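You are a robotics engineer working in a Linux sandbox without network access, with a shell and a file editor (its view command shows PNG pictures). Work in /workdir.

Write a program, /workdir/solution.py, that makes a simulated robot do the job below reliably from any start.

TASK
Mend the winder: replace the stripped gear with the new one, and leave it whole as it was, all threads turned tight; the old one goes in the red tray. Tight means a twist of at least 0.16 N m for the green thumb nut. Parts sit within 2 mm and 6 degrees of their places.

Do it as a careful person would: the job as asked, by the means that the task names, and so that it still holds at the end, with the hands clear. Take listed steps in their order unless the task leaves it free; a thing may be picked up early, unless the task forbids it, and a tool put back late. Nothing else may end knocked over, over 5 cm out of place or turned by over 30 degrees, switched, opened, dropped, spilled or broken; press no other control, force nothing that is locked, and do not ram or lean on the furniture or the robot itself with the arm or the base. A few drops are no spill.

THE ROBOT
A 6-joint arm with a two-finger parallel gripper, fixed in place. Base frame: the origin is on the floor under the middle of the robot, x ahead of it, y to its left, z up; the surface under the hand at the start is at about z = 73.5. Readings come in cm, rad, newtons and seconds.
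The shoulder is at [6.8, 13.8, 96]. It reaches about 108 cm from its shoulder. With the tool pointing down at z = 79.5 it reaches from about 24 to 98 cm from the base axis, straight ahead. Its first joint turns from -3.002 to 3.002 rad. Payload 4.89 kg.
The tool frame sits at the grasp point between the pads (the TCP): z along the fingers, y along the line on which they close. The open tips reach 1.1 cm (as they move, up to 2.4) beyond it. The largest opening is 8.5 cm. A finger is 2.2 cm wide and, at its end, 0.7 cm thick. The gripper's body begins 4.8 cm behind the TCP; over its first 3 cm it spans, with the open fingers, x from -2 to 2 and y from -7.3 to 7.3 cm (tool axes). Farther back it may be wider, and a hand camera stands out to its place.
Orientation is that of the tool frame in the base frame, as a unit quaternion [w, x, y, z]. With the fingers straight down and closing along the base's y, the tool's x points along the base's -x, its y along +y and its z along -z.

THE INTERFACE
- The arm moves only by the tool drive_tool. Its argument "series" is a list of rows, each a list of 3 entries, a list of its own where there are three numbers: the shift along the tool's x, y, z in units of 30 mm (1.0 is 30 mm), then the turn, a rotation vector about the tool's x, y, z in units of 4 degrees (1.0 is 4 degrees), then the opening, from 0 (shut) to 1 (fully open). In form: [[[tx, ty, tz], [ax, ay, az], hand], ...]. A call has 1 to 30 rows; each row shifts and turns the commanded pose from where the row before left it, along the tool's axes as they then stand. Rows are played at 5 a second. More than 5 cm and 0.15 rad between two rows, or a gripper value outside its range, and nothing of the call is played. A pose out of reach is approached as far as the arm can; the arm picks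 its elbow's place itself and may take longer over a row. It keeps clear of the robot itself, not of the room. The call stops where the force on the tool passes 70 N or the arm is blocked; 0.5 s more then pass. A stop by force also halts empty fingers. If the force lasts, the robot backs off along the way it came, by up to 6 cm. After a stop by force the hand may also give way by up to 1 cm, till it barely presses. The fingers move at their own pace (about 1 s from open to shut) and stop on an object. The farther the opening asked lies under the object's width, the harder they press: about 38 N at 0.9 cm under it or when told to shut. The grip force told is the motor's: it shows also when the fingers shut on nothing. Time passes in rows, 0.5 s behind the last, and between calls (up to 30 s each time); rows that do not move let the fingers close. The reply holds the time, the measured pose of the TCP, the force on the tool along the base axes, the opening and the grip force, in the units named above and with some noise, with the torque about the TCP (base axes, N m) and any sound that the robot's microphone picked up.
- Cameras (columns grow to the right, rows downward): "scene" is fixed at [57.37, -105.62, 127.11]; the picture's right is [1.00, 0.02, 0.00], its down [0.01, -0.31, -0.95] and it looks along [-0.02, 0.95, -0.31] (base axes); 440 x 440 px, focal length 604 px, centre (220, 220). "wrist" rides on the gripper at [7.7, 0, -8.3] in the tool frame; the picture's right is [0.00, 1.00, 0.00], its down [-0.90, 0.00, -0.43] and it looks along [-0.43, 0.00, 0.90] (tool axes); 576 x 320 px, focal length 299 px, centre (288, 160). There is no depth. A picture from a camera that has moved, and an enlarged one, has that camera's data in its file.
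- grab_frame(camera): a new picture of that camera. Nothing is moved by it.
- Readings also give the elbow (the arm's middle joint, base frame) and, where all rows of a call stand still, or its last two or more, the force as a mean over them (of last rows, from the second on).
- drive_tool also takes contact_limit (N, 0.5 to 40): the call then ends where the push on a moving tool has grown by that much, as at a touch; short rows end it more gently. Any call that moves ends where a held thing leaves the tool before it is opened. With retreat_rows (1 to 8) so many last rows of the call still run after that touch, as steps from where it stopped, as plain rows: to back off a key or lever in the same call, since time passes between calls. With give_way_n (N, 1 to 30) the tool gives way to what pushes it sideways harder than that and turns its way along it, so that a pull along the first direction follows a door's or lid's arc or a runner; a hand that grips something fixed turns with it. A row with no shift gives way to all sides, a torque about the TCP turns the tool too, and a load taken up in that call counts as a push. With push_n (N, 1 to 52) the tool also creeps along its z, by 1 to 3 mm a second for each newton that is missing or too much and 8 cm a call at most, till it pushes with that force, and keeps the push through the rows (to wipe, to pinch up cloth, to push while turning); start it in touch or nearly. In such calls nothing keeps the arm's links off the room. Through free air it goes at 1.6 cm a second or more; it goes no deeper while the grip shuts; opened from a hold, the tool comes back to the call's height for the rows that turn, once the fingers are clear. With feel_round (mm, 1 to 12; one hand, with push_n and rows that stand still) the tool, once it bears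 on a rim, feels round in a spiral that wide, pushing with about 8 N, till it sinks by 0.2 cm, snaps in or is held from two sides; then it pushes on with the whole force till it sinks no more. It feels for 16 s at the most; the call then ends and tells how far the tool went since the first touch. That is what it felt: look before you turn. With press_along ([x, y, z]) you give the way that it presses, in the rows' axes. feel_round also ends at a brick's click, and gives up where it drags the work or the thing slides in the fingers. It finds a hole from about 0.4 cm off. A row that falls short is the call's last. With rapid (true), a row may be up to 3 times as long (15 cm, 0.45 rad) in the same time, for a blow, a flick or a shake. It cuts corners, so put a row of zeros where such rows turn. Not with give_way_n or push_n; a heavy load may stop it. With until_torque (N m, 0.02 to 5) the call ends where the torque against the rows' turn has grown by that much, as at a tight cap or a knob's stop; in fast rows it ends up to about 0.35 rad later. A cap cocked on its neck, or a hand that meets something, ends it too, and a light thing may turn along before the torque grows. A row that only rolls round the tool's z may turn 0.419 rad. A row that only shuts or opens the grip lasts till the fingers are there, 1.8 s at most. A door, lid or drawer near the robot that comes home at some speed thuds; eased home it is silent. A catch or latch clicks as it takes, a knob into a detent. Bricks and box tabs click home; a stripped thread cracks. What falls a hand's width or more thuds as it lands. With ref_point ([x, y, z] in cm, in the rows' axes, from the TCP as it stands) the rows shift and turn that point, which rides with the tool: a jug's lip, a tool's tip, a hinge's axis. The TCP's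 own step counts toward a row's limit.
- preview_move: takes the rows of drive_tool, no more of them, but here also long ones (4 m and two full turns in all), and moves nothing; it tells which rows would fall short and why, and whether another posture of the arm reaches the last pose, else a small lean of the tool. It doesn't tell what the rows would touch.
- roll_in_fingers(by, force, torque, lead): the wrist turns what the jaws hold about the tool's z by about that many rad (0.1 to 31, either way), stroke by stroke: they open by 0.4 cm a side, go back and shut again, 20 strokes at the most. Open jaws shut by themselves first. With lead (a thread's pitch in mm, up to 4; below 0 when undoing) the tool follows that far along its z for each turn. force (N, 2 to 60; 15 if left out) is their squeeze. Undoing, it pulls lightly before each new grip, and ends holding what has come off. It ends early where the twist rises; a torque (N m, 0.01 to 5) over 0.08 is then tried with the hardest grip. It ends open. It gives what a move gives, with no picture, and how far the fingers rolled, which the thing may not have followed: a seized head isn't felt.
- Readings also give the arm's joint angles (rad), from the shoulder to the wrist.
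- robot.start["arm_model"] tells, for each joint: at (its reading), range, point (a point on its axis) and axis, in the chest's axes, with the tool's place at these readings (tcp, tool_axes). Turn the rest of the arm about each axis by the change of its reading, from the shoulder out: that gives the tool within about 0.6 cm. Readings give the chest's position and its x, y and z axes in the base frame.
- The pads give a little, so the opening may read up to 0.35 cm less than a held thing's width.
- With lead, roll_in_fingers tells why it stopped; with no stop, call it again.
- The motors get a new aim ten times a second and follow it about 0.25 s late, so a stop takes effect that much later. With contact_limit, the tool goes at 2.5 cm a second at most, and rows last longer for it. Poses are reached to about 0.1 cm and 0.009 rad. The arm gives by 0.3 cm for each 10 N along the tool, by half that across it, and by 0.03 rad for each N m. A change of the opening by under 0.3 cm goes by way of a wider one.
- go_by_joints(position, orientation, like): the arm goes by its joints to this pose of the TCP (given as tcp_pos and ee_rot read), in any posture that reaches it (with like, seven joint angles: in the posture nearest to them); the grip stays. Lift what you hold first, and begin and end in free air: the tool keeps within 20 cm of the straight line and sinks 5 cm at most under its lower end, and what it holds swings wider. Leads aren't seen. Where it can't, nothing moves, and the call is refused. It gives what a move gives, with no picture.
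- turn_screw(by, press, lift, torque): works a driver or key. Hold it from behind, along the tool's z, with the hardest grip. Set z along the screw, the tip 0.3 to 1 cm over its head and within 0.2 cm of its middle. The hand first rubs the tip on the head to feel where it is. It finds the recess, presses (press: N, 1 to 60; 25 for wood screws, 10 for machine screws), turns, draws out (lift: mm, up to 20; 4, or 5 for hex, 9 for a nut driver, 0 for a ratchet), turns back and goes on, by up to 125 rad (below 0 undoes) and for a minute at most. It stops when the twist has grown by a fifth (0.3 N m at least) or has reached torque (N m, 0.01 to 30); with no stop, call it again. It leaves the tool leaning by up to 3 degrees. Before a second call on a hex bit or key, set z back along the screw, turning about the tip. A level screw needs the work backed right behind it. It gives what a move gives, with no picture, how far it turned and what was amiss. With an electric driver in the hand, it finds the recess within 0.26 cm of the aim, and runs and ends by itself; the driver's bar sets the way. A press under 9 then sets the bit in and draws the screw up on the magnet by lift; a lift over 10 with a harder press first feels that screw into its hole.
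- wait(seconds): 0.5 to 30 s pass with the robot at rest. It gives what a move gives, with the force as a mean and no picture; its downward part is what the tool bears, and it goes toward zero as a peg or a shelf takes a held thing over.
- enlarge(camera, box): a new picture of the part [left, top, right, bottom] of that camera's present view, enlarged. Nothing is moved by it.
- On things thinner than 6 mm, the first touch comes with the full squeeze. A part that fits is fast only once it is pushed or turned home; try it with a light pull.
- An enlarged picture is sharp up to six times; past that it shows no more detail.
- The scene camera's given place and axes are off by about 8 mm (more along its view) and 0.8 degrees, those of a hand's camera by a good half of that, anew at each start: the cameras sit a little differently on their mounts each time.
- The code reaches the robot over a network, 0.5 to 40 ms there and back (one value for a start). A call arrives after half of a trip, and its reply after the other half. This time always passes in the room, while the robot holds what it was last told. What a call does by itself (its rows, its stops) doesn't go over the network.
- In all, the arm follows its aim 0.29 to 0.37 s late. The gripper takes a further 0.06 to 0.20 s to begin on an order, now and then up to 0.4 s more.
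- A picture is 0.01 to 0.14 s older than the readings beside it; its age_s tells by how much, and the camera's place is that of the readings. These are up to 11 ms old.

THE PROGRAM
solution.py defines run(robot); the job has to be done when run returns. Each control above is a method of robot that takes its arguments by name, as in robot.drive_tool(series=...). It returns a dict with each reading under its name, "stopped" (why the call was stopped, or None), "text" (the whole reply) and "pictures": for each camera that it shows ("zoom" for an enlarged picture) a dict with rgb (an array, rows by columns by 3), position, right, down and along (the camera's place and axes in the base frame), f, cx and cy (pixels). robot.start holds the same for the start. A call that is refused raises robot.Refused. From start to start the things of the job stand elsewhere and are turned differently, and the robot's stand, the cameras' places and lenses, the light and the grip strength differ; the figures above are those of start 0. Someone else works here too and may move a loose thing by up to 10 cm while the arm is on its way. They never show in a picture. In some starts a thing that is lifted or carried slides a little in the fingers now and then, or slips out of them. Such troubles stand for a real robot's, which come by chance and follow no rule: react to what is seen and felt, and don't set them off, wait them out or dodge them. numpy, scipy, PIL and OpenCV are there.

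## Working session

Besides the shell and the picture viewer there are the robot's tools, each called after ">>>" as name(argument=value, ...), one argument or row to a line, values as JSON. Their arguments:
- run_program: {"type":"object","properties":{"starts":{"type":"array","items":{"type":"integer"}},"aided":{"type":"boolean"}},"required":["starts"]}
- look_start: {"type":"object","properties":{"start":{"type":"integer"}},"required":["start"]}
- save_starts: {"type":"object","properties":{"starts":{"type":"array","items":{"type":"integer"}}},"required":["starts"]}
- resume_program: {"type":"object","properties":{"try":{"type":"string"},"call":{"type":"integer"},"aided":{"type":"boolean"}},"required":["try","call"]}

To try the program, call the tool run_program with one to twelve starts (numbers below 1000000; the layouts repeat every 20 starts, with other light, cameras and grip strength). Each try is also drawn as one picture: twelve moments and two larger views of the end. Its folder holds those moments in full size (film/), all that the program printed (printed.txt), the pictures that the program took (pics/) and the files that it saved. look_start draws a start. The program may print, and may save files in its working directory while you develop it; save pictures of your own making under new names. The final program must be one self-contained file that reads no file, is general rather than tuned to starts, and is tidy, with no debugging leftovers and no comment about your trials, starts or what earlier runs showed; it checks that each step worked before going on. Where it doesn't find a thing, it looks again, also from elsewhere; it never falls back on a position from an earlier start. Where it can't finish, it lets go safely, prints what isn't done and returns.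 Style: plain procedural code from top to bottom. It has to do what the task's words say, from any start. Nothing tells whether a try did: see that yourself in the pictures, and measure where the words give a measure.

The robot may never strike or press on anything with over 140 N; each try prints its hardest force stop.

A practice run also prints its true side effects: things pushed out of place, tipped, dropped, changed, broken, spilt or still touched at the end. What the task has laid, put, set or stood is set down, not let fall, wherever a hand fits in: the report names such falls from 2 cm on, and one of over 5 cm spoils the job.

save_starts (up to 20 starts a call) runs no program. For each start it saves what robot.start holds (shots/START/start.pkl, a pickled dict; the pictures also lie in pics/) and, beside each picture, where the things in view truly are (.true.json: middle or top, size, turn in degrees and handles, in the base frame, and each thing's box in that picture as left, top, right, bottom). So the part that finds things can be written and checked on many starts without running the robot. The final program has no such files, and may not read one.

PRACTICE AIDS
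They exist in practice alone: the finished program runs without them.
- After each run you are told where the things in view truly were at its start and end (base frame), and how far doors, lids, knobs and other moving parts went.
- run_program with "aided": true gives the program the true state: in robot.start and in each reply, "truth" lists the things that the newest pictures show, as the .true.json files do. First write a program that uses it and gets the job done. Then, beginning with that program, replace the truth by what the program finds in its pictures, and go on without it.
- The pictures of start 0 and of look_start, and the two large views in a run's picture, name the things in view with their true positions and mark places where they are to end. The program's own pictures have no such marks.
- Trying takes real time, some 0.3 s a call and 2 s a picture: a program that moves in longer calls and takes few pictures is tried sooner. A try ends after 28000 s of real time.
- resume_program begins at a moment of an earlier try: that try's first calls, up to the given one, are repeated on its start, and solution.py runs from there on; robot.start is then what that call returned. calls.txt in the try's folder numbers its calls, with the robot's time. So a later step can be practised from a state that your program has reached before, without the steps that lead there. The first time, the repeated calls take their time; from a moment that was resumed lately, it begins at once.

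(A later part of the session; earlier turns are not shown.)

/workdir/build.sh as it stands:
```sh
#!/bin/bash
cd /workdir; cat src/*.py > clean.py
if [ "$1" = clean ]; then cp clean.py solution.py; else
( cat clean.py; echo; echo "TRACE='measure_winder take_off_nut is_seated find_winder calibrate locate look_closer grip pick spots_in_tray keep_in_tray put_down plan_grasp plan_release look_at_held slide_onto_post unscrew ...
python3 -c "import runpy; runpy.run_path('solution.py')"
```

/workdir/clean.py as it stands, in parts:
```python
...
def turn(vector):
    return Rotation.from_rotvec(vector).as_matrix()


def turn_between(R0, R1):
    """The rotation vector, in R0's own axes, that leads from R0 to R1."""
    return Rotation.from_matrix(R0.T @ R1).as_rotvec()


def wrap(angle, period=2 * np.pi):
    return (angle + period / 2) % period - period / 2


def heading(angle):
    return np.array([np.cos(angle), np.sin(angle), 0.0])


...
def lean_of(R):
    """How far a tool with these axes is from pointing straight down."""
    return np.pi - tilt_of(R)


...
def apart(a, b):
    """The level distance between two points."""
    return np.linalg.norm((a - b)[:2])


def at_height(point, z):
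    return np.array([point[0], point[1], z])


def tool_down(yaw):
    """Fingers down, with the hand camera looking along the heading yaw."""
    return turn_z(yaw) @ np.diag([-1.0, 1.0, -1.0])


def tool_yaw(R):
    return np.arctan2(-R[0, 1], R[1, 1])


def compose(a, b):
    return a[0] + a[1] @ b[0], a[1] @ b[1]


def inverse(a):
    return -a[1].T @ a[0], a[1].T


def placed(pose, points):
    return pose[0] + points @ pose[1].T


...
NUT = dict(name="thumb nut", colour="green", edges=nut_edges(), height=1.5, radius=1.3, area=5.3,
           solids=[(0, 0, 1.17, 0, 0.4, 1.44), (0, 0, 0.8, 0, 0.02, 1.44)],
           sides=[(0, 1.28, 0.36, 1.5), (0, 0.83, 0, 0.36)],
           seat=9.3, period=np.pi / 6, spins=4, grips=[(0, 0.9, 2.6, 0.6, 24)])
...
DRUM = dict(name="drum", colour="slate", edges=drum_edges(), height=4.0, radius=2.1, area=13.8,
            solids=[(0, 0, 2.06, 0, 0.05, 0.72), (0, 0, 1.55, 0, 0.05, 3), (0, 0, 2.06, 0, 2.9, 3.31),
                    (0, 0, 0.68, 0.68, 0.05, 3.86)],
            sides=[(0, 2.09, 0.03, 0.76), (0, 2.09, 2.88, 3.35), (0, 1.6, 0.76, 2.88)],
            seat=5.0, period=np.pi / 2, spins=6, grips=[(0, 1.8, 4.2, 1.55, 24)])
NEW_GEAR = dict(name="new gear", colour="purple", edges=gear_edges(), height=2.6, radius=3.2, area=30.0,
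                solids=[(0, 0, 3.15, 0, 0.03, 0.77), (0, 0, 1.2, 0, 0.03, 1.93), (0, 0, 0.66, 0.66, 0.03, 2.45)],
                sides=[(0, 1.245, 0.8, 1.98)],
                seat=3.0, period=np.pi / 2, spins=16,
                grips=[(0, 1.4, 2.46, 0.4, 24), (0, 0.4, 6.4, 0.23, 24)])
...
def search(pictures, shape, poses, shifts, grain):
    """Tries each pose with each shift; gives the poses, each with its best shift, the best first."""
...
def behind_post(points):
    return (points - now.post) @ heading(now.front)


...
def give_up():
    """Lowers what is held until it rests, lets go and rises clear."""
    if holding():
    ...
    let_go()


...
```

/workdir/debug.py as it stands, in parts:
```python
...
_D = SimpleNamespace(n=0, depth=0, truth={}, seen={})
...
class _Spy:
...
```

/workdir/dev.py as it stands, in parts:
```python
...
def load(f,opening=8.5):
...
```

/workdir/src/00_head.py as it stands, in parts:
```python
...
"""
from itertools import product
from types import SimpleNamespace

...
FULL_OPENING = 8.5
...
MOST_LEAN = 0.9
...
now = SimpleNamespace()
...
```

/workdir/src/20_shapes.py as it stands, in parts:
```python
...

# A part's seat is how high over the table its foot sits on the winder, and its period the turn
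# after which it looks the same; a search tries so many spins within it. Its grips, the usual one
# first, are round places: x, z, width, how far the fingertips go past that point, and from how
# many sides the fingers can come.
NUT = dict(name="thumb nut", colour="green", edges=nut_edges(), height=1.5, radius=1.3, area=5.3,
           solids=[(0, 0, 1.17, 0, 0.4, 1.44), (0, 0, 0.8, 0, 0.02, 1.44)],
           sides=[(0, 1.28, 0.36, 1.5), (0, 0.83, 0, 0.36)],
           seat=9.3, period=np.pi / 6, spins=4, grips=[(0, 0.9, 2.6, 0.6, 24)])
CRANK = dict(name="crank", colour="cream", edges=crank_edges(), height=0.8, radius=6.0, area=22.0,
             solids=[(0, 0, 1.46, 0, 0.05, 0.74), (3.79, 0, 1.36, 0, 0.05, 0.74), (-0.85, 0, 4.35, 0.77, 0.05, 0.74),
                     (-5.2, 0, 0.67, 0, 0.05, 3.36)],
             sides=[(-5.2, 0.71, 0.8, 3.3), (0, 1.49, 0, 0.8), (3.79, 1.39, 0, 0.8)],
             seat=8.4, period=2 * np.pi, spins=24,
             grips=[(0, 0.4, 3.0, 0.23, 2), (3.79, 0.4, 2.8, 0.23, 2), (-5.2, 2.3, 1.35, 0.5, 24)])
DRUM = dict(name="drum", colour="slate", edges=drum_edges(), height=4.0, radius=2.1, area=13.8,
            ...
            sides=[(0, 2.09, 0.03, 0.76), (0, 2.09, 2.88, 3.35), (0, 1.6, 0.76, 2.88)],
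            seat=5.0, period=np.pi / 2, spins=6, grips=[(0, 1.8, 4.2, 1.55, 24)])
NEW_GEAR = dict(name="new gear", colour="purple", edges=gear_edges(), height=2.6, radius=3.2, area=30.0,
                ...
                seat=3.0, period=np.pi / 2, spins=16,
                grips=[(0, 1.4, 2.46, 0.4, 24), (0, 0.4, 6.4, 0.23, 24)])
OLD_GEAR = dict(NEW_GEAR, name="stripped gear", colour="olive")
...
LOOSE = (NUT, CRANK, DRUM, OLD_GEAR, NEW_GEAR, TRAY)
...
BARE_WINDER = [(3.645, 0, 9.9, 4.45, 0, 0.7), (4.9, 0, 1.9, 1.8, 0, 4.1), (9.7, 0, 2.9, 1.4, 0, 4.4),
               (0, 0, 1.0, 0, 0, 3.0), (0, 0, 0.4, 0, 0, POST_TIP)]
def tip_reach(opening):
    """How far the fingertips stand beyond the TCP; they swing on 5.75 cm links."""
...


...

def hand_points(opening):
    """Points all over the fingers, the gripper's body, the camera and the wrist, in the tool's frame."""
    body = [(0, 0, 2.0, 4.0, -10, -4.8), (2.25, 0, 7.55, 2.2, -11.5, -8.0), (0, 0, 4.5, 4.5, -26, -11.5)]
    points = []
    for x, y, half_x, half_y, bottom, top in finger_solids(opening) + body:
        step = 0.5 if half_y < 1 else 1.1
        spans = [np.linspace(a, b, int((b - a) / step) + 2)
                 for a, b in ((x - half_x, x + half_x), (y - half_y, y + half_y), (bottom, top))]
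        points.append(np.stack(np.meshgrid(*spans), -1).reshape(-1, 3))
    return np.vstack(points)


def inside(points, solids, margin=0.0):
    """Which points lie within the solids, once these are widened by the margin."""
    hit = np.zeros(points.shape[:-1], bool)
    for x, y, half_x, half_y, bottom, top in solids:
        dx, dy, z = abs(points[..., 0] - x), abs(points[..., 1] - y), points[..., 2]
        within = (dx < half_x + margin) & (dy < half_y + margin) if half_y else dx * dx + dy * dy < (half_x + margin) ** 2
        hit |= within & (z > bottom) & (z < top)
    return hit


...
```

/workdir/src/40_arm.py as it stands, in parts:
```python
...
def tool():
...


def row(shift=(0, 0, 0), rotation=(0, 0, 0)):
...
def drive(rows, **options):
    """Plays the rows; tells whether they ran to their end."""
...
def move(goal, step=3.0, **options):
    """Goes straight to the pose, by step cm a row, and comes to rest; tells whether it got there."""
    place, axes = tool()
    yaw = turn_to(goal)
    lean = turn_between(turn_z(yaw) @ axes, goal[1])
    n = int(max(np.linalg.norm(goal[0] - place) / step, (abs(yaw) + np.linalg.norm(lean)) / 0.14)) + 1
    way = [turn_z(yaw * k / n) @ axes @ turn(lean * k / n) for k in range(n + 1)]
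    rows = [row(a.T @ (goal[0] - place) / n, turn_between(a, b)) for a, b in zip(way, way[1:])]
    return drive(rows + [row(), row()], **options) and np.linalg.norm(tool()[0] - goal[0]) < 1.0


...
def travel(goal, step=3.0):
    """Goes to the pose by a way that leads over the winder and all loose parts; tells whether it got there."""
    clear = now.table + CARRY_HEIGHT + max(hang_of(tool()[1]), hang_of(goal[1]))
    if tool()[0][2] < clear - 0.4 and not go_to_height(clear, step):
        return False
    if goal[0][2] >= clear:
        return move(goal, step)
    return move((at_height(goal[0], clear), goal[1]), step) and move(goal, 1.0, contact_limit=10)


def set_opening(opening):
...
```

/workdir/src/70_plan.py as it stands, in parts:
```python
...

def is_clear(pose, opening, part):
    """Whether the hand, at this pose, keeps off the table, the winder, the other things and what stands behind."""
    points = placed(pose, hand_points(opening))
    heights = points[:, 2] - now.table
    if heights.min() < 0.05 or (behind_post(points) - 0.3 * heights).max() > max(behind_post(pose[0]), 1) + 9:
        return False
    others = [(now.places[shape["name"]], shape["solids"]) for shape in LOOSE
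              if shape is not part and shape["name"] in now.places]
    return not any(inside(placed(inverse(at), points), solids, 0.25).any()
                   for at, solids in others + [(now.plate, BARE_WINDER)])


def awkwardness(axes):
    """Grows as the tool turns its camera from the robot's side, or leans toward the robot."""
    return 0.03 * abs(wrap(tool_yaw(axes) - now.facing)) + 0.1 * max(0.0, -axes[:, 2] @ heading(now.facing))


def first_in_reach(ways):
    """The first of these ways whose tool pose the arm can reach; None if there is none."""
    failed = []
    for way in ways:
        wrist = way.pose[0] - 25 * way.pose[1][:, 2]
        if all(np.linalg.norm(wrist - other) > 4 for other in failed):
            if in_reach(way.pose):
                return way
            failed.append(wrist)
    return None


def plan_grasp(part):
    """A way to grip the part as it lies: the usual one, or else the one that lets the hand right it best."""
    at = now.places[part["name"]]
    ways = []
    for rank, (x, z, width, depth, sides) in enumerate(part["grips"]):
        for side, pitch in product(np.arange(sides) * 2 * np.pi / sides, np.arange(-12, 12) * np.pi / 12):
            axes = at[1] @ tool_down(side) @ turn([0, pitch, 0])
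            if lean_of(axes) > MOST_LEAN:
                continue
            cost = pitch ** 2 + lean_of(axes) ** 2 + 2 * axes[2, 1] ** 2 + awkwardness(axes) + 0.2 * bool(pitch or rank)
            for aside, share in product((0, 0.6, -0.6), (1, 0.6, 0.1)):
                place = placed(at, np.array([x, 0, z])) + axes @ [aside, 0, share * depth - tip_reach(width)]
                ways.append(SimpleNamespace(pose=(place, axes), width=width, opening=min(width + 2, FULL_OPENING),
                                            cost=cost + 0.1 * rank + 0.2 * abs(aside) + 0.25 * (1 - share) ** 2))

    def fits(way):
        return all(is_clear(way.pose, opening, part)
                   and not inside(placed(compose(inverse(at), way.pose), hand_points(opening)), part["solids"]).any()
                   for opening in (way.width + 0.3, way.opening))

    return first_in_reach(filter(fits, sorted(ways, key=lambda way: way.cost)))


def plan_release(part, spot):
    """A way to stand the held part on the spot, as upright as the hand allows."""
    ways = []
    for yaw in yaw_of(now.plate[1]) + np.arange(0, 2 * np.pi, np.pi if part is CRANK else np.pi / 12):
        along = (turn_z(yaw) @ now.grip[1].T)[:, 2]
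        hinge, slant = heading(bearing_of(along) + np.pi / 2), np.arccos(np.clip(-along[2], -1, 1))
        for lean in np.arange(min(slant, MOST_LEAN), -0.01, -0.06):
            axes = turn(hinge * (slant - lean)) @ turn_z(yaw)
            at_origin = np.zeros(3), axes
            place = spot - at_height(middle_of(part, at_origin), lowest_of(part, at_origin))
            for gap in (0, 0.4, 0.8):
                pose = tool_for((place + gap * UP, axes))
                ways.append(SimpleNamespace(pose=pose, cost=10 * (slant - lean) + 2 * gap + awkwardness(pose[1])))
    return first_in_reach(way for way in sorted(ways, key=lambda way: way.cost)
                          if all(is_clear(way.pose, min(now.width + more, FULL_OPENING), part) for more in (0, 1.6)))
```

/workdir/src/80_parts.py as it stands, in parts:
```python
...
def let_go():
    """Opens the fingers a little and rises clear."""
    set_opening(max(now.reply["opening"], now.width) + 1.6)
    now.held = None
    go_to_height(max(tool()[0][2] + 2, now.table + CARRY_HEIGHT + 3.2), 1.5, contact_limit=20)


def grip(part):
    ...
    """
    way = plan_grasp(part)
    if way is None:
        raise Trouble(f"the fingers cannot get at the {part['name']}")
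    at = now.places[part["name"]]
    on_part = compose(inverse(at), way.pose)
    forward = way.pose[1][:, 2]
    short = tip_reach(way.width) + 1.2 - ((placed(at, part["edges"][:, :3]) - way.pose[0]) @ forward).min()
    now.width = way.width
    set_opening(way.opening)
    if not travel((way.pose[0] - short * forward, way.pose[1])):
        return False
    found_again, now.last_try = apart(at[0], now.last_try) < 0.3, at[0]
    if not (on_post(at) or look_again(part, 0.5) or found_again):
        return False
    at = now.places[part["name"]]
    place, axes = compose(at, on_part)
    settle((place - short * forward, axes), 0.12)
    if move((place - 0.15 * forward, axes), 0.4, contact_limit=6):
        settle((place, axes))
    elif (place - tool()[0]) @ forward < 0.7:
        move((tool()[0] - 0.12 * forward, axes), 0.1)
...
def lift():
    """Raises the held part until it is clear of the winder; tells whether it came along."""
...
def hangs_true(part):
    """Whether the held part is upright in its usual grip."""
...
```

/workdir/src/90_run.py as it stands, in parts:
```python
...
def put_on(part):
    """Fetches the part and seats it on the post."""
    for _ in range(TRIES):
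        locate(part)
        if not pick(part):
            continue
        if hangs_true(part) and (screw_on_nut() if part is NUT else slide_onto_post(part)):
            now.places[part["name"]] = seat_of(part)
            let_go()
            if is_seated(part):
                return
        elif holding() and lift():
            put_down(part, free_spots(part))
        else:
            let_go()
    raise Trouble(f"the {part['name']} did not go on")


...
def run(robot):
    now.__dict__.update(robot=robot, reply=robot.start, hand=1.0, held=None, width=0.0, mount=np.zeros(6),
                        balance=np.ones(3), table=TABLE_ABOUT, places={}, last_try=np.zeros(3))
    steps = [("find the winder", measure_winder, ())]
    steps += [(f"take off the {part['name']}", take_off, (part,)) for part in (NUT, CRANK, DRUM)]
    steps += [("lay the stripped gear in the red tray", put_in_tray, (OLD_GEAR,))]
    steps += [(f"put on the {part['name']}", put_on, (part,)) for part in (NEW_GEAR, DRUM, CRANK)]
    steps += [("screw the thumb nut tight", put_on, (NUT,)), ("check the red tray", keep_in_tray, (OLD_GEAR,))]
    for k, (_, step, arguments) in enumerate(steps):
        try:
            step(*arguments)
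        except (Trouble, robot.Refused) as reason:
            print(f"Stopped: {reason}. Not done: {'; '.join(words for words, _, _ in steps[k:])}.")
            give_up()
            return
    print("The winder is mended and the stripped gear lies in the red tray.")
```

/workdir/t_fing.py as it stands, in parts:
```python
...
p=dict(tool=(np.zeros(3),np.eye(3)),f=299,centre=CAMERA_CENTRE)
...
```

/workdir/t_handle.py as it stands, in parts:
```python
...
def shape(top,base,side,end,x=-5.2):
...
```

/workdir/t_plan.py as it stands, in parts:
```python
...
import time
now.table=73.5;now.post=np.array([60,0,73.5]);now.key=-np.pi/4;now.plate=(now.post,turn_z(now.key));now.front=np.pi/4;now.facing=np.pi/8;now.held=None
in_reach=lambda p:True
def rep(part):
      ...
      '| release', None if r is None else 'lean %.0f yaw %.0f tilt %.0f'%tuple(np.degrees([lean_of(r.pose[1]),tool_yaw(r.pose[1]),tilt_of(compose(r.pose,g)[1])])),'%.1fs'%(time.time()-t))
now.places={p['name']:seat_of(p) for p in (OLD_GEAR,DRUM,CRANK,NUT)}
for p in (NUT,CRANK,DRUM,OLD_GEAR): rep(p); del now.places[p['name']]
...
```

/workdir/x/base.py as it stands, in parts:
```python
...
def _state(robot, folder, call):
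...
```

```bash
cd /workdir && python3 - <<'E'
def sub(p,a,b):
    s=open(p).read(); assert a in s,(p,a); open(p,'w').write(s.replace(a,b))
sub('src/00_head.py','from itertools import product\n','from functools import lru_cache\nfrom itertools import product\n')
sub('src/20_shapes.py','''# A part's seat is how high over the table its foot sits on the winder, and its period the turn
# after which it looks the same; a search tries so many spins within it. Its grips, the usual one
# first, are round places: x, z, width, how far the fingertips go past that point, and from how
# many sides the fingers can come.
''','''# The ways in which the fingers can close on a part, as the tool's axes in the part's.
ALL_ROUND = [tool_down(k * np.pi / 12) for k in range(24)]
ACROSS = [tool_down(0), tool_down(np.pi)]
BY_FACES = [turn([roll, 0, 0]) @ tool_down(0) for roll in (-np.pi / 2, np.pi / 2)]

# A part's seat is how high over the table its foot sits on the winder, and its period the turn
# after which it looks the same; a search tries so many spins within it. Its grips, the usual one
# first, are: x, z, width, how far the fingertips go past that point, and the ways to close there.
''')
sub('src/20_shapes.py','grips=[(0, 0.9, 2.6, 0.6, 24)]','grips=[(0, 0.9, 2.6, 0.6, ALL_ROUND)]')
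sub('src/20_shapes.py','''grips=[(0, 0.4, 3.0, 0.23, 2), (3.79, 0.4, 2.8, 0.23, 2), (-5.2, 2.3, 1.35, 0.5, 24)])''',
'''grips=[(0, 0.4, 3.0, 0.23, ACROSS), (3.79, 0.4, 2.8, 0.23, ACROSS), (-5.2, 2.3, 1.35, 0.5, ALL_ROUND)]
             + [(x, 0.4, 0.8, 0.6, BY_FACES) for x in (0, 3.79, -2.6)])''')
sub('src/20_shapes.py','grips=[(0, 1.8, 4.2, 1.55, 24)]','grips=[(0, 1.8, 4.2, 1.55, ALL_ROUND)]')
sub('src/20_shapes.py','grips=[(0, 1.4, 2.46, 0.4, 24), (0, 0.4, 6.4, 0.23, 24)]','grips=[(0, 1.4, 2.46, 0.4, ALL_ROUND), (0, 0.4, 6.4, 0.23, ALL_ROUND), (0, 0.4, 0.8, -1.5, BY_FACES)]')
sub('src/20_shapes.py','def hand_points(opening):','@lru_cache\ndef hand_points(opening):')
sub('src/20_shapes.py','''        within = (dx < half_x + margin) & (dy < half_y + margin) if half_y else dx * dx + dy * dy < (half_x + margin) ** 2
''','''        within = (dx < half_x + margin) & (dy < half_y + margin) if half_y else np.hypot(dx, dy) < half_x + margin
''')
sub('src/40_arm.py','''    """Goes straight to the pose, by step cm a row, and comes to rest; tells whether it got there."""''','''    """Goes straight to the pose, by step cm a row, and comes to rest; tells whether nothing stopped it."""''')
sub('src/40_arm.py','''    return drive(rows + [row(), row()], **options) and np.linalg.norm(tool()[0] - goal[0]) < 1.0''','''    return drive(rows + [row(), row()], **options)''')
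sub('src/40_arm.py','''    if goal[0][2] >= clear:
        return move(goal, step)
    return move((at_height(goal[0], clear), goal[1]), step) and move(goal, 1.0, contact_limit=10)
''','''    if not move((at_height(goal[0], max(clear, goal[0][2])), goal[1]), step):
        return False
    if goal[0][2] < clear and not move(goal, 1.0, contact_limit=10):
        return False
    return np.linalg.norm(tool()[0] - goal[0]) < 1.0
''')
s=open('src/70_plan.py').read()
a=s.index('def is_clear');b=s.index('def first_in_reach')
s=s[:a]+'''def is_clear(pose, opening, part):
    """Whether the hand, at this pose, keeps off the table, the winder and the other things."""
    points = placed(pose, hand_points(opening))
    others = [(now.places[shape["name"]], shape["solids"]) for shape in LOOSE
              if shape is not part and shape["name"] in now.places]
    return points[:, 2].min() > now.table + 0.05 and not any(
        inside(placed(inverse(at), points), solids, 0.25).any() for at, solids in others + [(now.plate, BARE_WINDER)])


def awkwardness(pose, opening):
    """Grows as the hand turns its camera from the robot's side, leans back, or nears what stands behind the winder."""
    place, axes = pose
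    points = placed(pose, hand_points(opening))
    overhang = (behind_post(points) - 0.3 * (points[:, 2] - now.table)).max() - max(behind_post(place) + 3, 10)
    return (0.03 * abs(wrap(tool_yaw(axes) - now.facing)) + 0.1 * max(0.0, -axes[:, 2] @ heading(now.facing))
            + 2 * max(0.0, overhang))


'''+s[b:]
a=s.index('def plan_grasp');b=s.index('def plan_release')
s=s[:a]+'''def plan_grasp(part):
    """A way to grip the part as it lies: the usual one, or else the one that lets the hand right it best."""
    at = now.places[part["name"]]
    ways = []
    for rank, (x, z, width, depth, sides) in enumerate(part["grips"]):
        point = placed(at, np.array([x, 0, z]))
        for side, pitch in product(sides, np.arange(-12, 12) * np.pi / 12):
            axes = at[1] @ side @ turn([0, pitch, 0])
            if lean_of(axes) > MOST_LEAN:
                continue
            misses = sum(apart(point, place) < 3 and np.linalg.norm(turn_between(axes, tried)) < 0.4
                         for place, tried in now.misses)
            cost = (lean_of(at[1].T @ axes) ** 2 + lean_of(axes) ** 2 + 2 * axes[2, 1] ** 2 + 0.2 * bool(pitch or rank)
                    + 0.1 * rank + misses ** 2 / 5 + awkwardness((point - tip_reach(width) * axes[:, 2], axes), width))
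            for aside, share, spare in product((0, 0.6, -0.6), (1, 0.6, 0.1), (2.0, 0.9)):
                place = point + axes @ [aside, 0, share * depth - tip_reach(width)]
                ways.append(SimpleNamespace(pose=(place, axes), width=width, opening=width + spare,
                                            cost=cost + 0.2 * abs(aside) + 0.25 * (1 - share) ** 2 + 0.3 * (2 - spare)))

    def fits(way):
        return all(is_clear(way.pose, opening, part)
                   and not inside(placed(compose(inverse(at), way.pose), hand_points(opening)), part["solids"]).any()
                   for opening in (way.width + 0.3, way.opening))

    return first_in_reach(filter(fits, sorted(ways, key=lambda way: way.cost)))


'''+s[b:]
s=s.replace('''                ways.append(SimpleNamespace(pose=pose, cost=10 * (slant - lean) + 2 * gap + awkwardness(pose[1])))
''','''                cost = 10 * (slant - lean) + 2 * gap + awkwardness(pose, now.width)
                ways.append(SimpleNamespace(pose=pose, cost=cost))
''').replace("is_clear(way.pose, min(now.width + more, FULL_OPENING), part)","is_clear(way.pose, now.width + more, part)")
open('src/70_plan.py','w').write(s)
sub('src/80_parts.py','''    """Opens the fingers a little and rises clear."""
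    set_opening(max(now.reply["opening"], now.width) + 1.6)
    now.held = None
''','''    """Opens the fingers a little, draws them out and rises clear."""
    set_opening(max(now.reply["opening"], now.width) + 1.6)
    now.held = None
    place, axes = tool()
    if lean_of(axes) > 0.1:
        move((place - 2.5 * axes[:, 2], axes), 0.8, contact_limit=20)
''')
sub('src/80_parts.py','''    now.width = way.width
    set_opening(way.opening)
''','''    found_again = any(apart(place, way.pose[0]) < 2 for place, _ in now.misses)
    now.misses.append(way.pose)
    now.width = way.width
    set_opening(way.opening)
''')
sub('src/80_parts.py','''    found_again, now.last_try = apart(at[0], now.last_try) < 0.3, at[0]
''','')
sub('src/80_parts.py','''and lift():
        if hangs_true(part):
''','''and lift():
        now.misses.clear()
        if hangs_true(part):
''')
sub('src/90_run.py','last_try=np.zeros(3)','misses=[]')
E
./build.sh; sed -i 's/now.held=None$/now.held=None;now.misses=[]/' t_plan.py; cat > t_state.py <<'E'
exec(open('/workdir/t_plan.py').read().split("now.places={p['name']")[0])
import glob
for run,call,part in (('020_start4',422,CRANK),('020_start12',409,CRANK),('020_start11',177,OLD_GEAR),('019_start2',216,OLD_GEAR)):
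    d=pickle.load(open('runs/%s/state%03d.pkl'%(run,call),'rb'));now.__dict__.update(d);now.misses=[]
    for k in range(4):
        rep(part);w=plan_grasp(part)
        if w is None: break
        print('   opening',w.opening,'fingers toward u %.2f v %.2f'%(w.pose[1][:,2]@heading(now.front-np.pi/2),w.pose[1][:,2]@heading(now.front)),'awk %.2f'%awkwardness(w.pose,w.width));now.misses.append(w.pose)
E
time python3 t_state.py; python3 t_plan.py | cut -c1-140
```

```text
crank tilt 128 w 0.8 cost 24.97 lean 41 yaw -41 slant 90 [ 4.261 -0.4    1.107] False | release lean 45 yaw -60 tilt 45 3.2s
   opening 1.7000000000000002 fingers toward u 0.29 v -0.58 awk 20.23
crank tilt 128 w 0.8 cost 25.00 lean 41 yaw 139 slant 90 [-4.261  0.4    1.107] False | release lean 45 yaw 120 tilt 45 3.6s
   opening 1.7000000000000002 fingers toward u 0.29 v -0.58 awk 20.26
crank tilt 128 w 0.8 cost 25.17 lean 41 yaw -41 slant 90 [ 4.261 -0.4    1.107] False | release lean 45 yaw -60 tilt 45 3.4s
   opening 1.7000000000000002 fingers toward u 0.29 v -0.58 awk 20.23
crank tilt 128 w 0.8 cost 25.20 lean 41 yaw 139 slant 90 [-4.261  0.4    1.107] False | release lean 45 yaw 120 tilt 45 3.6s
   opening 1.7000000000000002 fingers toward u 0.29 v -0.58 awk 20.26
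crank tilt 91 w 0.8 cost 2.98 lean 1 yaw 39 slant 90 [-0.    -0.4    1.848] False | release lean 41 yaw -45 tilt 49 0.5s
   opening 2.8 fingers toward u 0.01 v -0.01 awk 0.01
crank tilt 91 w 0.8 cost 3.08 lean 1 yaw 39 slant 90 [ 3.79  -0.4    1.848] False | release lean 45 yaw -45 tilt 45 0.4s
   opening 2.8 fingers toward u 0.01 v -0.01 awk 0.01
crank tilt 91 w 0.8 cost 3.18 lean 1 yaw 39 slant 90 [-0.    -0.4    1.848] False | release lean 41 yaw -45 tilt 49 0.5s
   opening 2.8 fingers toward u 0.01 v -0.01 awk 0.01
crank tilt 91 w 0.8 cost 3.24 lean 29 yaw 39 slant 90 [ 0.    -0.4    1.848] False | release lean 48 yaw -75 tilt 42 0.5s
   opening 2.8 fingers toward u 0.06 v 0.49 awk 0.01
stripped gear tilt 143 w 6.4 cost 7.42 lean 38 yaw -42 slant 120 [-0.254  0.     1.373] False | release lean 52 yaw 15 tilt 68 0.9s
   opening 8.4 fingers toward u -0.53 v 0.33 awk 1.76
stripped gear tilt 143 w 6.4 cost 7.45 lean 38 yaw 138 slant 120 [0.254 0.    1.373] False | release lean 52 yaw 105 tilt 68 0.8s
   opening 8.4 fingers toward u -0.53 v 0.33 awk 1.79
stripped gear tilt 143 w 6.4 cost 7.62 lean 38 yaw -42 slant 120 [-0.254  0.     1.373] False | release lean 52 yaw 15 tilt 68 0.9s
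   opening 8.4 fingers toward u -0.53 v 0.33 awk 1.76
stripped gear tilt 143 w 6.4 cost 7.65 lean 38 yaw 138 slant 120 [0.254 0.    1.373] False | release lean 52 yaw 105 tilt 68 1.0s
   opening 8.4 fingers toward u -0.53 v 0.33 awk 1.79
stripped gear tilt 144 w 6.4 cost 4.15 lean 39 yaw 59 slant 105 [-0.386  0.     1.469] False | release lean 52 yaw -75 tilt 53 0.7s
   opening 8.4 fingers toward u -0.13 v 0.62 awk 0.02
stripped gear tilt 144 w 6.4 cost 4.20 lean 39 yaw -121 slant 105 [0.386 0.    1.469] False | release lean 52 yaw 15 tilt 53 0.8s
   opening 8.4 fingers toward u -0.13 v 0.62 awk 0.07
stripped gear tilt 144 w 6.4 cost 4.35 lean 39 yaw 59 slant 105 [-0.386  0.     1.469] False | release lean 52 yaw -75 tilt 53 0.8s
   opening 8.4 fingers toward u -0.13 v 0.62 awk 0.02
stripped gear tilt 144 w 6.4 cost 4.40 lean 39 yaw -121 slant 105 [0.386 0.    1.469] False | release lean 52 yaw 15 tilt 53 0.8s
   opening 8.4 fingers toward u -0.13 v 0.62 awk 0.07
thumb nut tilt 0 w 2.6 cost 0.00 lean 0 yaw 30 slant 0 [0.    0.    2.701] True | release lean 0 yaw 30 tilt 0 0.2s
crank tilt 0 w 3.0 cost 0.04 lean 0 yaw -45 slant 0 [0.    0.    2.541] True | release lean 0 yaw -45 tilt 0 0.1s
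drum tilt 0 w 4.2 cost 0.00 lean 0 yaw 30 slant 0 [0.    0.    2.487] True | release lean 0 yaw 30 tilt 0 0.1s
stripped gear tilt 0 w 2.46 cost 0.00 lean 0 yaw 30 slant 0 [0.   0.   3.41] True | release lean 0 yaw 30 tilt 0 0.3s
thumb nut tilt 0 w 2.6 cost 0.00 lean 0 yaw 17 slant 0 [0.    0.    2.701] True | release lean 0 yaw 30 tilt 0 0.2s
thumb nut tilt 0 w 2.6 cost 0.00 lean 0 yaw 25 slant 0 [0.    0.    2.701] True | release lean 0 yaw 30 tilt 0 0.1s
thumb nut tilt 90 w 2.6 cost 1.52 lean 45 yaw 107 slant 45 [-0.636  0.     2.677] False | release lean 45 yaw 120 tilt 0 0.4s
thumb nut tilt 90 w 2.6 cost 1.55 lean 45 yaw 25 slant 45 [0.636 0.    2.677] False | release lean 45 yaw 15 tilt 0 0.3s
thumb nut tilt 180 w 2.6 cost 6.69 lean 45 yaw 17 slant 135 [-0.036  0.     1.704] False | release lean 52 yaw -75 tilt 83 0.4s
thumb nut tilt 180 w 2.6 cost 6.69 lean 45 yaw 25 slant 135 [-0.036  0.     1.704] False | release lean 52 yaw -75 tilt 83 0.4s
drum tilt 0 w 4.2 cost 0.00 lean 0 yaw 17 slant 0 [0.    0.    2.487] True | release lean 0 yaw 30 tilt 0 0.1s
drum tilt 0 w 4.2 cost 0.00 lean 0 yaw 25 slant 0 [0.    0.    2.487] True | release lean 0 yaw 30 tilt 0 0.1s
drum tilt 15 w 4.2 cost 0.11 lean 15 yaw 107 slant 0 [-0.    -0.     2.487] True | release lean 0 yaw 30 tilt 0 0.1s
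drum tilt 15 w 4.2 cost 0.10 lean 15 yaw 25 slant 0 [0.    0.    2.487] True | release lean 0 yaw 30 tilt 0 0.1s
drum tilt 90 w 4.2 cost 1.48 lean 45 yaw 107 slant 45 [-1.273  0.     1.96 ] False | release lean 45 yaw 120 tilt 0 0.3s
drum tilt 90 w 4.2 cost 1.51 lean 45 yaw 25 slant 45 [1.273 0.    1.96 ] False | release lean 45 yaw 15 tilt 0 0.3s
drum tilt 157 w 4.2 cost 5.05 lean 37 yaw 107 slant 120 [-1.559 -0.    -0.213] False | release lean 52 yaw 120 tilt 68 0.3s
drum tilt 157 w 4.2 cost 5.06 lean 37 yaw 25 slant 120 [ 1.559  0.    -0.213] False | release lean 52 yaw 15 tilt 68 0.3s
drum tilt 180 w 4.2 cost 6.37 lean 45 yaw 17 slant 135 [-1.273  0.    -0.586] False | release lean 52 yaw -75 tilt 83 0.4s
drum tilt 180 w 4.2 cost 6.37 lean 45 yaw 25 slant 135 [-1.273  0.    -0.586] False | release lean 52 yaw -75 tilt 83 0.5s
new gear tilt 0 w 2.46 cost 0.00 lean 0 yaw 17 slant 0 [0.   0.   3.41] True | release lean 0 yaw 30 tilt 0 0.4s
new gear tilt 0 w 2.46 cost 0.00 lean 0 yaw 25 slant 0 [0.   0.   3.41] True | release lean 0 yaw 30 tilt 0 0.3s
new gear tilt 10 w 2.46 cost 0.07 lean 10 yaw 92 slant 0 [0.   0.   3.41] True | release lean 0 yaw 30 tilt 0 0.3s
new gear tilt 10 w 2.46 cost 0.05 lean 10 yaw 25 slant 0 [-0.    0.    3.41] True | release lean 0 yaw 30 tilt 0 0.3s
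new gear tilt 35 w 2.46 cost 0.42 lean 35 yaw 107 slant 0 [ 0.   -0.    3.41] True | release lean 0 yaw 30 tilt 0 0.3s
new gear tilt 35 w 2.46 cost 0.43 lean 35 yaw 25 slant 0 [-0.    0.    3.41] True | release lean 0 yaw 30 tilt 0 0.3s
new gear tilt 145 w 6.4 cost 4.19 lean 40 yaw 107 slant 105 [-0.386  0.     1.469] False | release lean 52 yaw 120 tilt 53 0.8s
new gear tilt 145 w 6.4 cost 4.21 lean 40 yaw 25 slant 105 [ 0.386 -0.     1.469] False | release lean 52 yaw 15 tilt 53 0.7s
crank tilt 0 w 3.0 cost 0.00 lean 0 yaw 17 slant 0 [0.    0.    2.541] True | release lean 0 yaw -45 tilt 0 0.2s
crank tilt 0 w 3.0 cost 0.05 lean 0 yaw -65 slant 0 [0.    0.    2.541] True | release lean 0 yaw -45 tilt 0 0.2s
crank tilt 10 w 3.0 cost 0.05 lean 10 yaw 17 slant 0 [0.    0.    2.541] True | release lean 0 yaw -45 tilt 0 0.1s
crank tilt 10 w 3.0 cost 0.08 lean 10 yaw -65 slant 0 [0.    0.    2.541] True | release lean 0 yaw -45 tilt 0 0.1s
crank tilt 15 w 3.0 cost 0.41 lean 15 yaw 17 slant 0 [0.    0.    2.748] True | release lean 0 yaw -45 tilt 0 0.1s
crank tilt 15 w 1.35 cost 0.47 lean 0 yaw 25 slant 15 [0.595 5.2   4.17 ] False | release lean 15 yaw 45 tilt 0 0.1s
crank tilt 90 w 1.35 cost 1.68 lean 45 yaw 107 slant 45 [-1.626 -5.2    3.575] False | release lean 45 yaw 45 tilt 0 0.1s
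crank tilt 90 w 1.35 cost 1.71 lean 45 yaw 25 slant 45 [1.626 5.2   3.575] False | release lean 45 yaw 45 tilt 0 0.1s
crank tilt 103 w 1.35 cost 2.31 lean 43 yaw 107 slant 60 [-1.992 -5.2    3.549] False | release lean 52 yaw -135 tilt 8 0.1s
crank tilt 103 w 1.35 cost 2.33 lean 43 yaw 25 slant 60 [1.992 5.2   3.549] False | release lean 52 yaw 45 tilt 8 0.1s
crank tilt 164 w 3.0 cost 5.25 lean 44 yaw 17 slant 120 [0.346 0.    1.941] False | release lean 52 yaw -45 tilt 68 0.1s
crank tilt 164 w 2.8 cost 5.44 lean 44 yaw -65 slant 120 [ 2.149  0.    -1.325] False | release lean 52 yaw 135 tilt 68 0.1s
crank tilt 164 w 3.0 cost 5.18 lean 44 yaw 17 slant 120 [-0.346  0.     1.941] False | release lean 52 yaw 135 tilt 68 0.1s
crank tilt 164 w 3.0 cost 5.22 lean 44 yaw -65 slant 120 [0.346 0.    1.941] False | release lean 52 yaw -45 tilt 68 0.1s
thumb nut tilt 0 w 2.6 cost 0.01 lean 0 yaw 45 slant 0 [0.    0.    2.701] True | release lean 0 yaw 30 tilt 0 0.1s
drum tilt 0 w 4.2 cost 0.00 lean 0 yaw 30 slant 0 [0.    0.    2.487] True | release lean 0 yaw 30 tilt 0 0.1s
new gear tilt 0 w 2.46 cost 0.00 lean 0 yaw 30 slant 0 [0.   0.   3.41] True | release lean 0 yaw 30 tilt 0 0.2s
crank tilt 0 w 1.35 cost 0.40 lean 0 yaw 30 slant 0 [-1.346 -5.023  4.249] False | release lean 0 yaw 30 tilt 0 0.1s
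real	0m43.202s
user	0m41.954s
sys	0m0.195s
```

```bash
cd /workdir && python3 - <<'E'
def sub(p,a,b):
    s=open(p).read(); assert a in s,(p,a); open(p,'w').write(s.replace(a,b))
sub('src/70_plan.py','''            if lean_of(axes) > MOST_LEAN:
                continue
''','''            awkward = awkwardness((point - tip_reach(width) * axes[:, 2], axes), width)
            if lean_of(axes) > MOST_LEAN or awkward > 12:
                continue
''')
sub('src/70_plan.py','''            cost = (lean_of(at[1].T @ axes) ** 2 + lean_of(axes) ** 2 + 2 * axes[2, 1] ** 2 + 0.2 * bool(pitch or rank)
                    + 0.1 * rank + misses ** 2 / 5 + awkwardness((point - tip_reach(width) * axes[:, 2], axes), width))
''','''            cost = (lean_of(at[1].T @ axes) ** 2 + lean_of(axes) ** 2 + 2 * axes[2, 1] ** 2
                    + 0.2 * bool(pitch or rank) + 0.1 * rank + 0.2 * misses ** 2 + awkward)
''')
E
cat x/base.py | head -5; cat > x/res.py <<'E'

exec(open('/workdir/x/base.py').read())
def run(robot):
    _D.calls = 0
    import re
    best = None
    for folder, call in _RES:
        m = re.search(r't=([\d.]+) call=%d\b' % call, open('/workdir/runs/%s/log.txt' % folder).read())
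        d = abs(float(m.group(1)) - robot.start['clock'])
        if best is None or d < best[0]: best = d, folder, call
    _, folder, call = best
    print('resumed', best)
    now.__dict__.update(misses=[]); _state(_Spy(robot), folder, call); now.misses = []
    steps = [(take_off, p) for p in (NUT, CRANK, DRUM)] + [(put_in_tray, OLD_GEAR)] + [(put_on, p) for p in (NEW_GEAR, DRUM, CRANK, NUT)]
    try:
        for k in _RES[folder, call]: steps[k][0](steps[k][1])
    except Trouble as e: print('TROUBLE', e); give_up()
E
cat > res.sh <<'E'
#!/bin/bash
cd /workdir; (echo "_RES = $1"; cat x/res.py) > x/tmp.py; ./build.sh x/tmp.py
E
chmod +x res.sh; ./res.sh "{('020_start12',409):[6],('020_start11',177):[3],('019_start2',216):[3],('019_start0',293):[5]}"; sed -n 405,412p runs/020_start12/calls.txt | cut -c1-120
```

```text
import glob as _glob
def _state(robot, folder, call):
    f = [g for g in sorted(_glob.glob('/workdir/runs/%s/state*.pkl' % folder)) if int(g[-7:-4]) <= call][-1]
    d = _pk.load(open(f, 'rb'))
405 965.8 s drive_tool
406 965.8 s enlarge
407 965.9 s preview_move
408 968.1 s drive_tool
409 968.1 s enlarge
410 999.0 s drive_tool
411 1000.1 s drive_tool
412 1001.9 s drive_tool
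```

>>> resume_program(
  try="020_start12",
  call=409,
  aided=true,
)

```text
start 12: the program ran to its end; ended at 1659 s after 330 calls; force stops 0; side effects: tw worn was dropped, not set down; picture: runs/021_start12/film.png
truly, at the start (base frame, cm): new gear middle [75.9, -16.1, 74.8], turned -82.0 degrees; string drum middle [67.0, -0.8, 80.5], turned -45.0 degrees; hand crank middle [66.8, -0.6, 83.6], turned -45.0 degrees; green thumb nut middle [67.0, -0.8, 83.5], turned -45.0 degrees; stripped gear middle [67.0, -0.8, 77.8], turned -45.0 degrees; red tray top [58.5, 21.8, 73.9], turned -45.0 degrees; red tray middle [58.5, 21.8, 74.9], turned -45.0 degrees
truly, at the end (base frame, cm): new gear middle [75.9, 10.6, 75.0], turned -143.0 degrees; string drum middle [55.5, 8.0, 75.5], turned -61.0 degrees; hand crank middle [66.3, -0.2, 78.3], turned -45.0 degrees; green thumb nut middle [58.7, -9.1, 74.2], turned -47.0 degrees; stripped gear middle [57.5, 3.0, 74.8], turned -24.0 degrees; red tray top [58.5, 21.8, 73.9], turned -45.0 degrees; winder leaflet middle [92.0, 6.0, 86.8], turned -63.0 degrees; red tray middle [58.5, 21.8, 74.9], turned -45.0 degrees
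resumed (4.2999999999999545, '020_start12', 409)
TROUBLE the crank did not go on
```

>>> resume_program(
  try="020_start11",
  call=177,
  aided=true,
)

```text
start 11: the program ran to its end; ended at 870 s after 192 calls; force stops 0; side effects: none; picture: runs/022_start11/film.png
truly, at the start (base frame, cm): new gear middle [86.4, -24.0, 74.8], turned -70.0 degrees; string drum middle [67.0, -7.9, 80.5], turned -45.0 degrees; hand crank middle [66.8, -7.6, 83.6], turned -45.0 degrees; green thumb nut middle [67.0, -7.9, 83.5], turned -45.0 degrees; stripped gear middle [67.0, -7.9, 77.8], turned -45.0 degrees; red tray top [58.5, 14.7, 73.9], turned -45.0 degrees; red tray middle [58.5, 14.7, 74.9], turned -45.0 degrees; winder leaflet middle [89.1, 10.2, 86.8], turned -43.0 degrees
truly, at the end (base frame, cm): new gear middle [86.4, -24.0, 74.8], turned -70.0 degrees; string drum middle [55.9, -0.3, 75.5], turned -45.0 degrees; hand crank middle [67.3, -24.5, 75.2], turned -45.0 degrees; green thumb nut middle [59.1, -16.1, 74.2], turned -46.0 degrees; stripped gear middle [58.5, 14.8, 75.2], turned 105.0 degrees; red tray top [58.5, 14.7, 73.9], turned -45.0 degrees; red tray middle [58.5, 14.7, 74.9], turned -45.0 degrees; winder leaflet middle [89.1, 10.2, 86.8], turned -43.0 degrees
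resumed (1.1000000000000227, '020_start11', 177)
```

>>> resume_program(
  try="019_start2",
  call=216,
  aided=true,
)

```text
start 2: the program ran to its end; ended at 889 s after 168 calls; force stops 0; side effects: none; picture: runs/023_start2/film.png
truly, at the start (base frame, cm): new gear middle [100.6, -29.9, 74.8], turned 46.0 degrees; string drum middle [81.2, -0.8, 80.5], turned -45.0 degrees; hand crank middle [80.9, -0.6, 83.6], turned -45.0 degrees; green thumb nut middle [81.2, -0.8, 83.5], turned -45.0 degrees; stripped gear middle [81.2, -0.8, 77.8], turned -45.0 degrees; red tray top [72.7, 21.8, 73.9], turned -45.0 degrees; red tray middle [72.7, 21.8, 74.9], turned -45.0 degrees
truly, at the end (base frame, cm): new gear middle [100.6, -29.9, 74.8], turned 46.0 degrees; string drum middle [70.2, 7.4, 75.5], turned -45.0 degrees; hand crank middle [76.2, -12.5, 75.2], turned -99.0 degrees; green thumb nut middle [73.1, -9.3, 74.2], turned -59.0 degrees; stripped gear middle [72.6, 21.9, 75.2], turned -46.0 degrees; red tray top [72.7, 21.8, 73.9], turned -45.0 degrees; red tray middle [72.7, 21.8, 74.9], turned -45.0 degrees; winder leaflet middle [100.9, 22.3, 86.8], turned -48.0 degrees
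resumed (1.6000000000000227, '019_start2', 216)
```

>>> resume_program(
  try="019_start0",
  call=293,
  aided=true,
)

```text
start 0: the program ran to its end; ended at 1775 s after 271 calls; force stops 1, the hardest at 91 N; side effects: none; picture: runs/024_start0/film.png
truly, at the start (base frame, cm): new gear middle [73.4, -8.7, 74.8], turned -101.0 degrees; string drum middle [56.4, 2.7, 80.5], turned -45.0 degrees; hand crank middle [56.1, 3.0, 83.6], turned -45.0 degrees; green thumb nut middle [56.4, 2.7, 83.5], turned -45.0 degrees; stripped gear middle [56.4, 2.7, 77.8], turned -45.0 degrees; red tray top [47.9, 25.3, 73.9], turned -45.0 degrees; red tray middle [47.9, 25.3, 74.9], turned -45.0 degrees; winder leaflet middle [73.6, 26.3, 86.8], turned -49.0 degrees
truly, at the end (base frame, cm): new gear middle [73.4, -8.7, 74.8], turned -101.0 degrees; string drum middle [56.4, 2.7, 80.5], turned -43.0 degrees; hand crank middle [56.1, 3.0, 83.6], turned -45.0 degrees; green thumb nut middle [56.4, 2.7, 84.2], turned 156.0 degrees; stripped gear middle [56.4, 2.7, 77.8], turned -45.0 degrees; red tray top [47.9, 25.3, 73.9], turned -45.0 degrees
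resumed (4.899999999999977, '019_start0', 293)
TROUBLE the drum was not found
```

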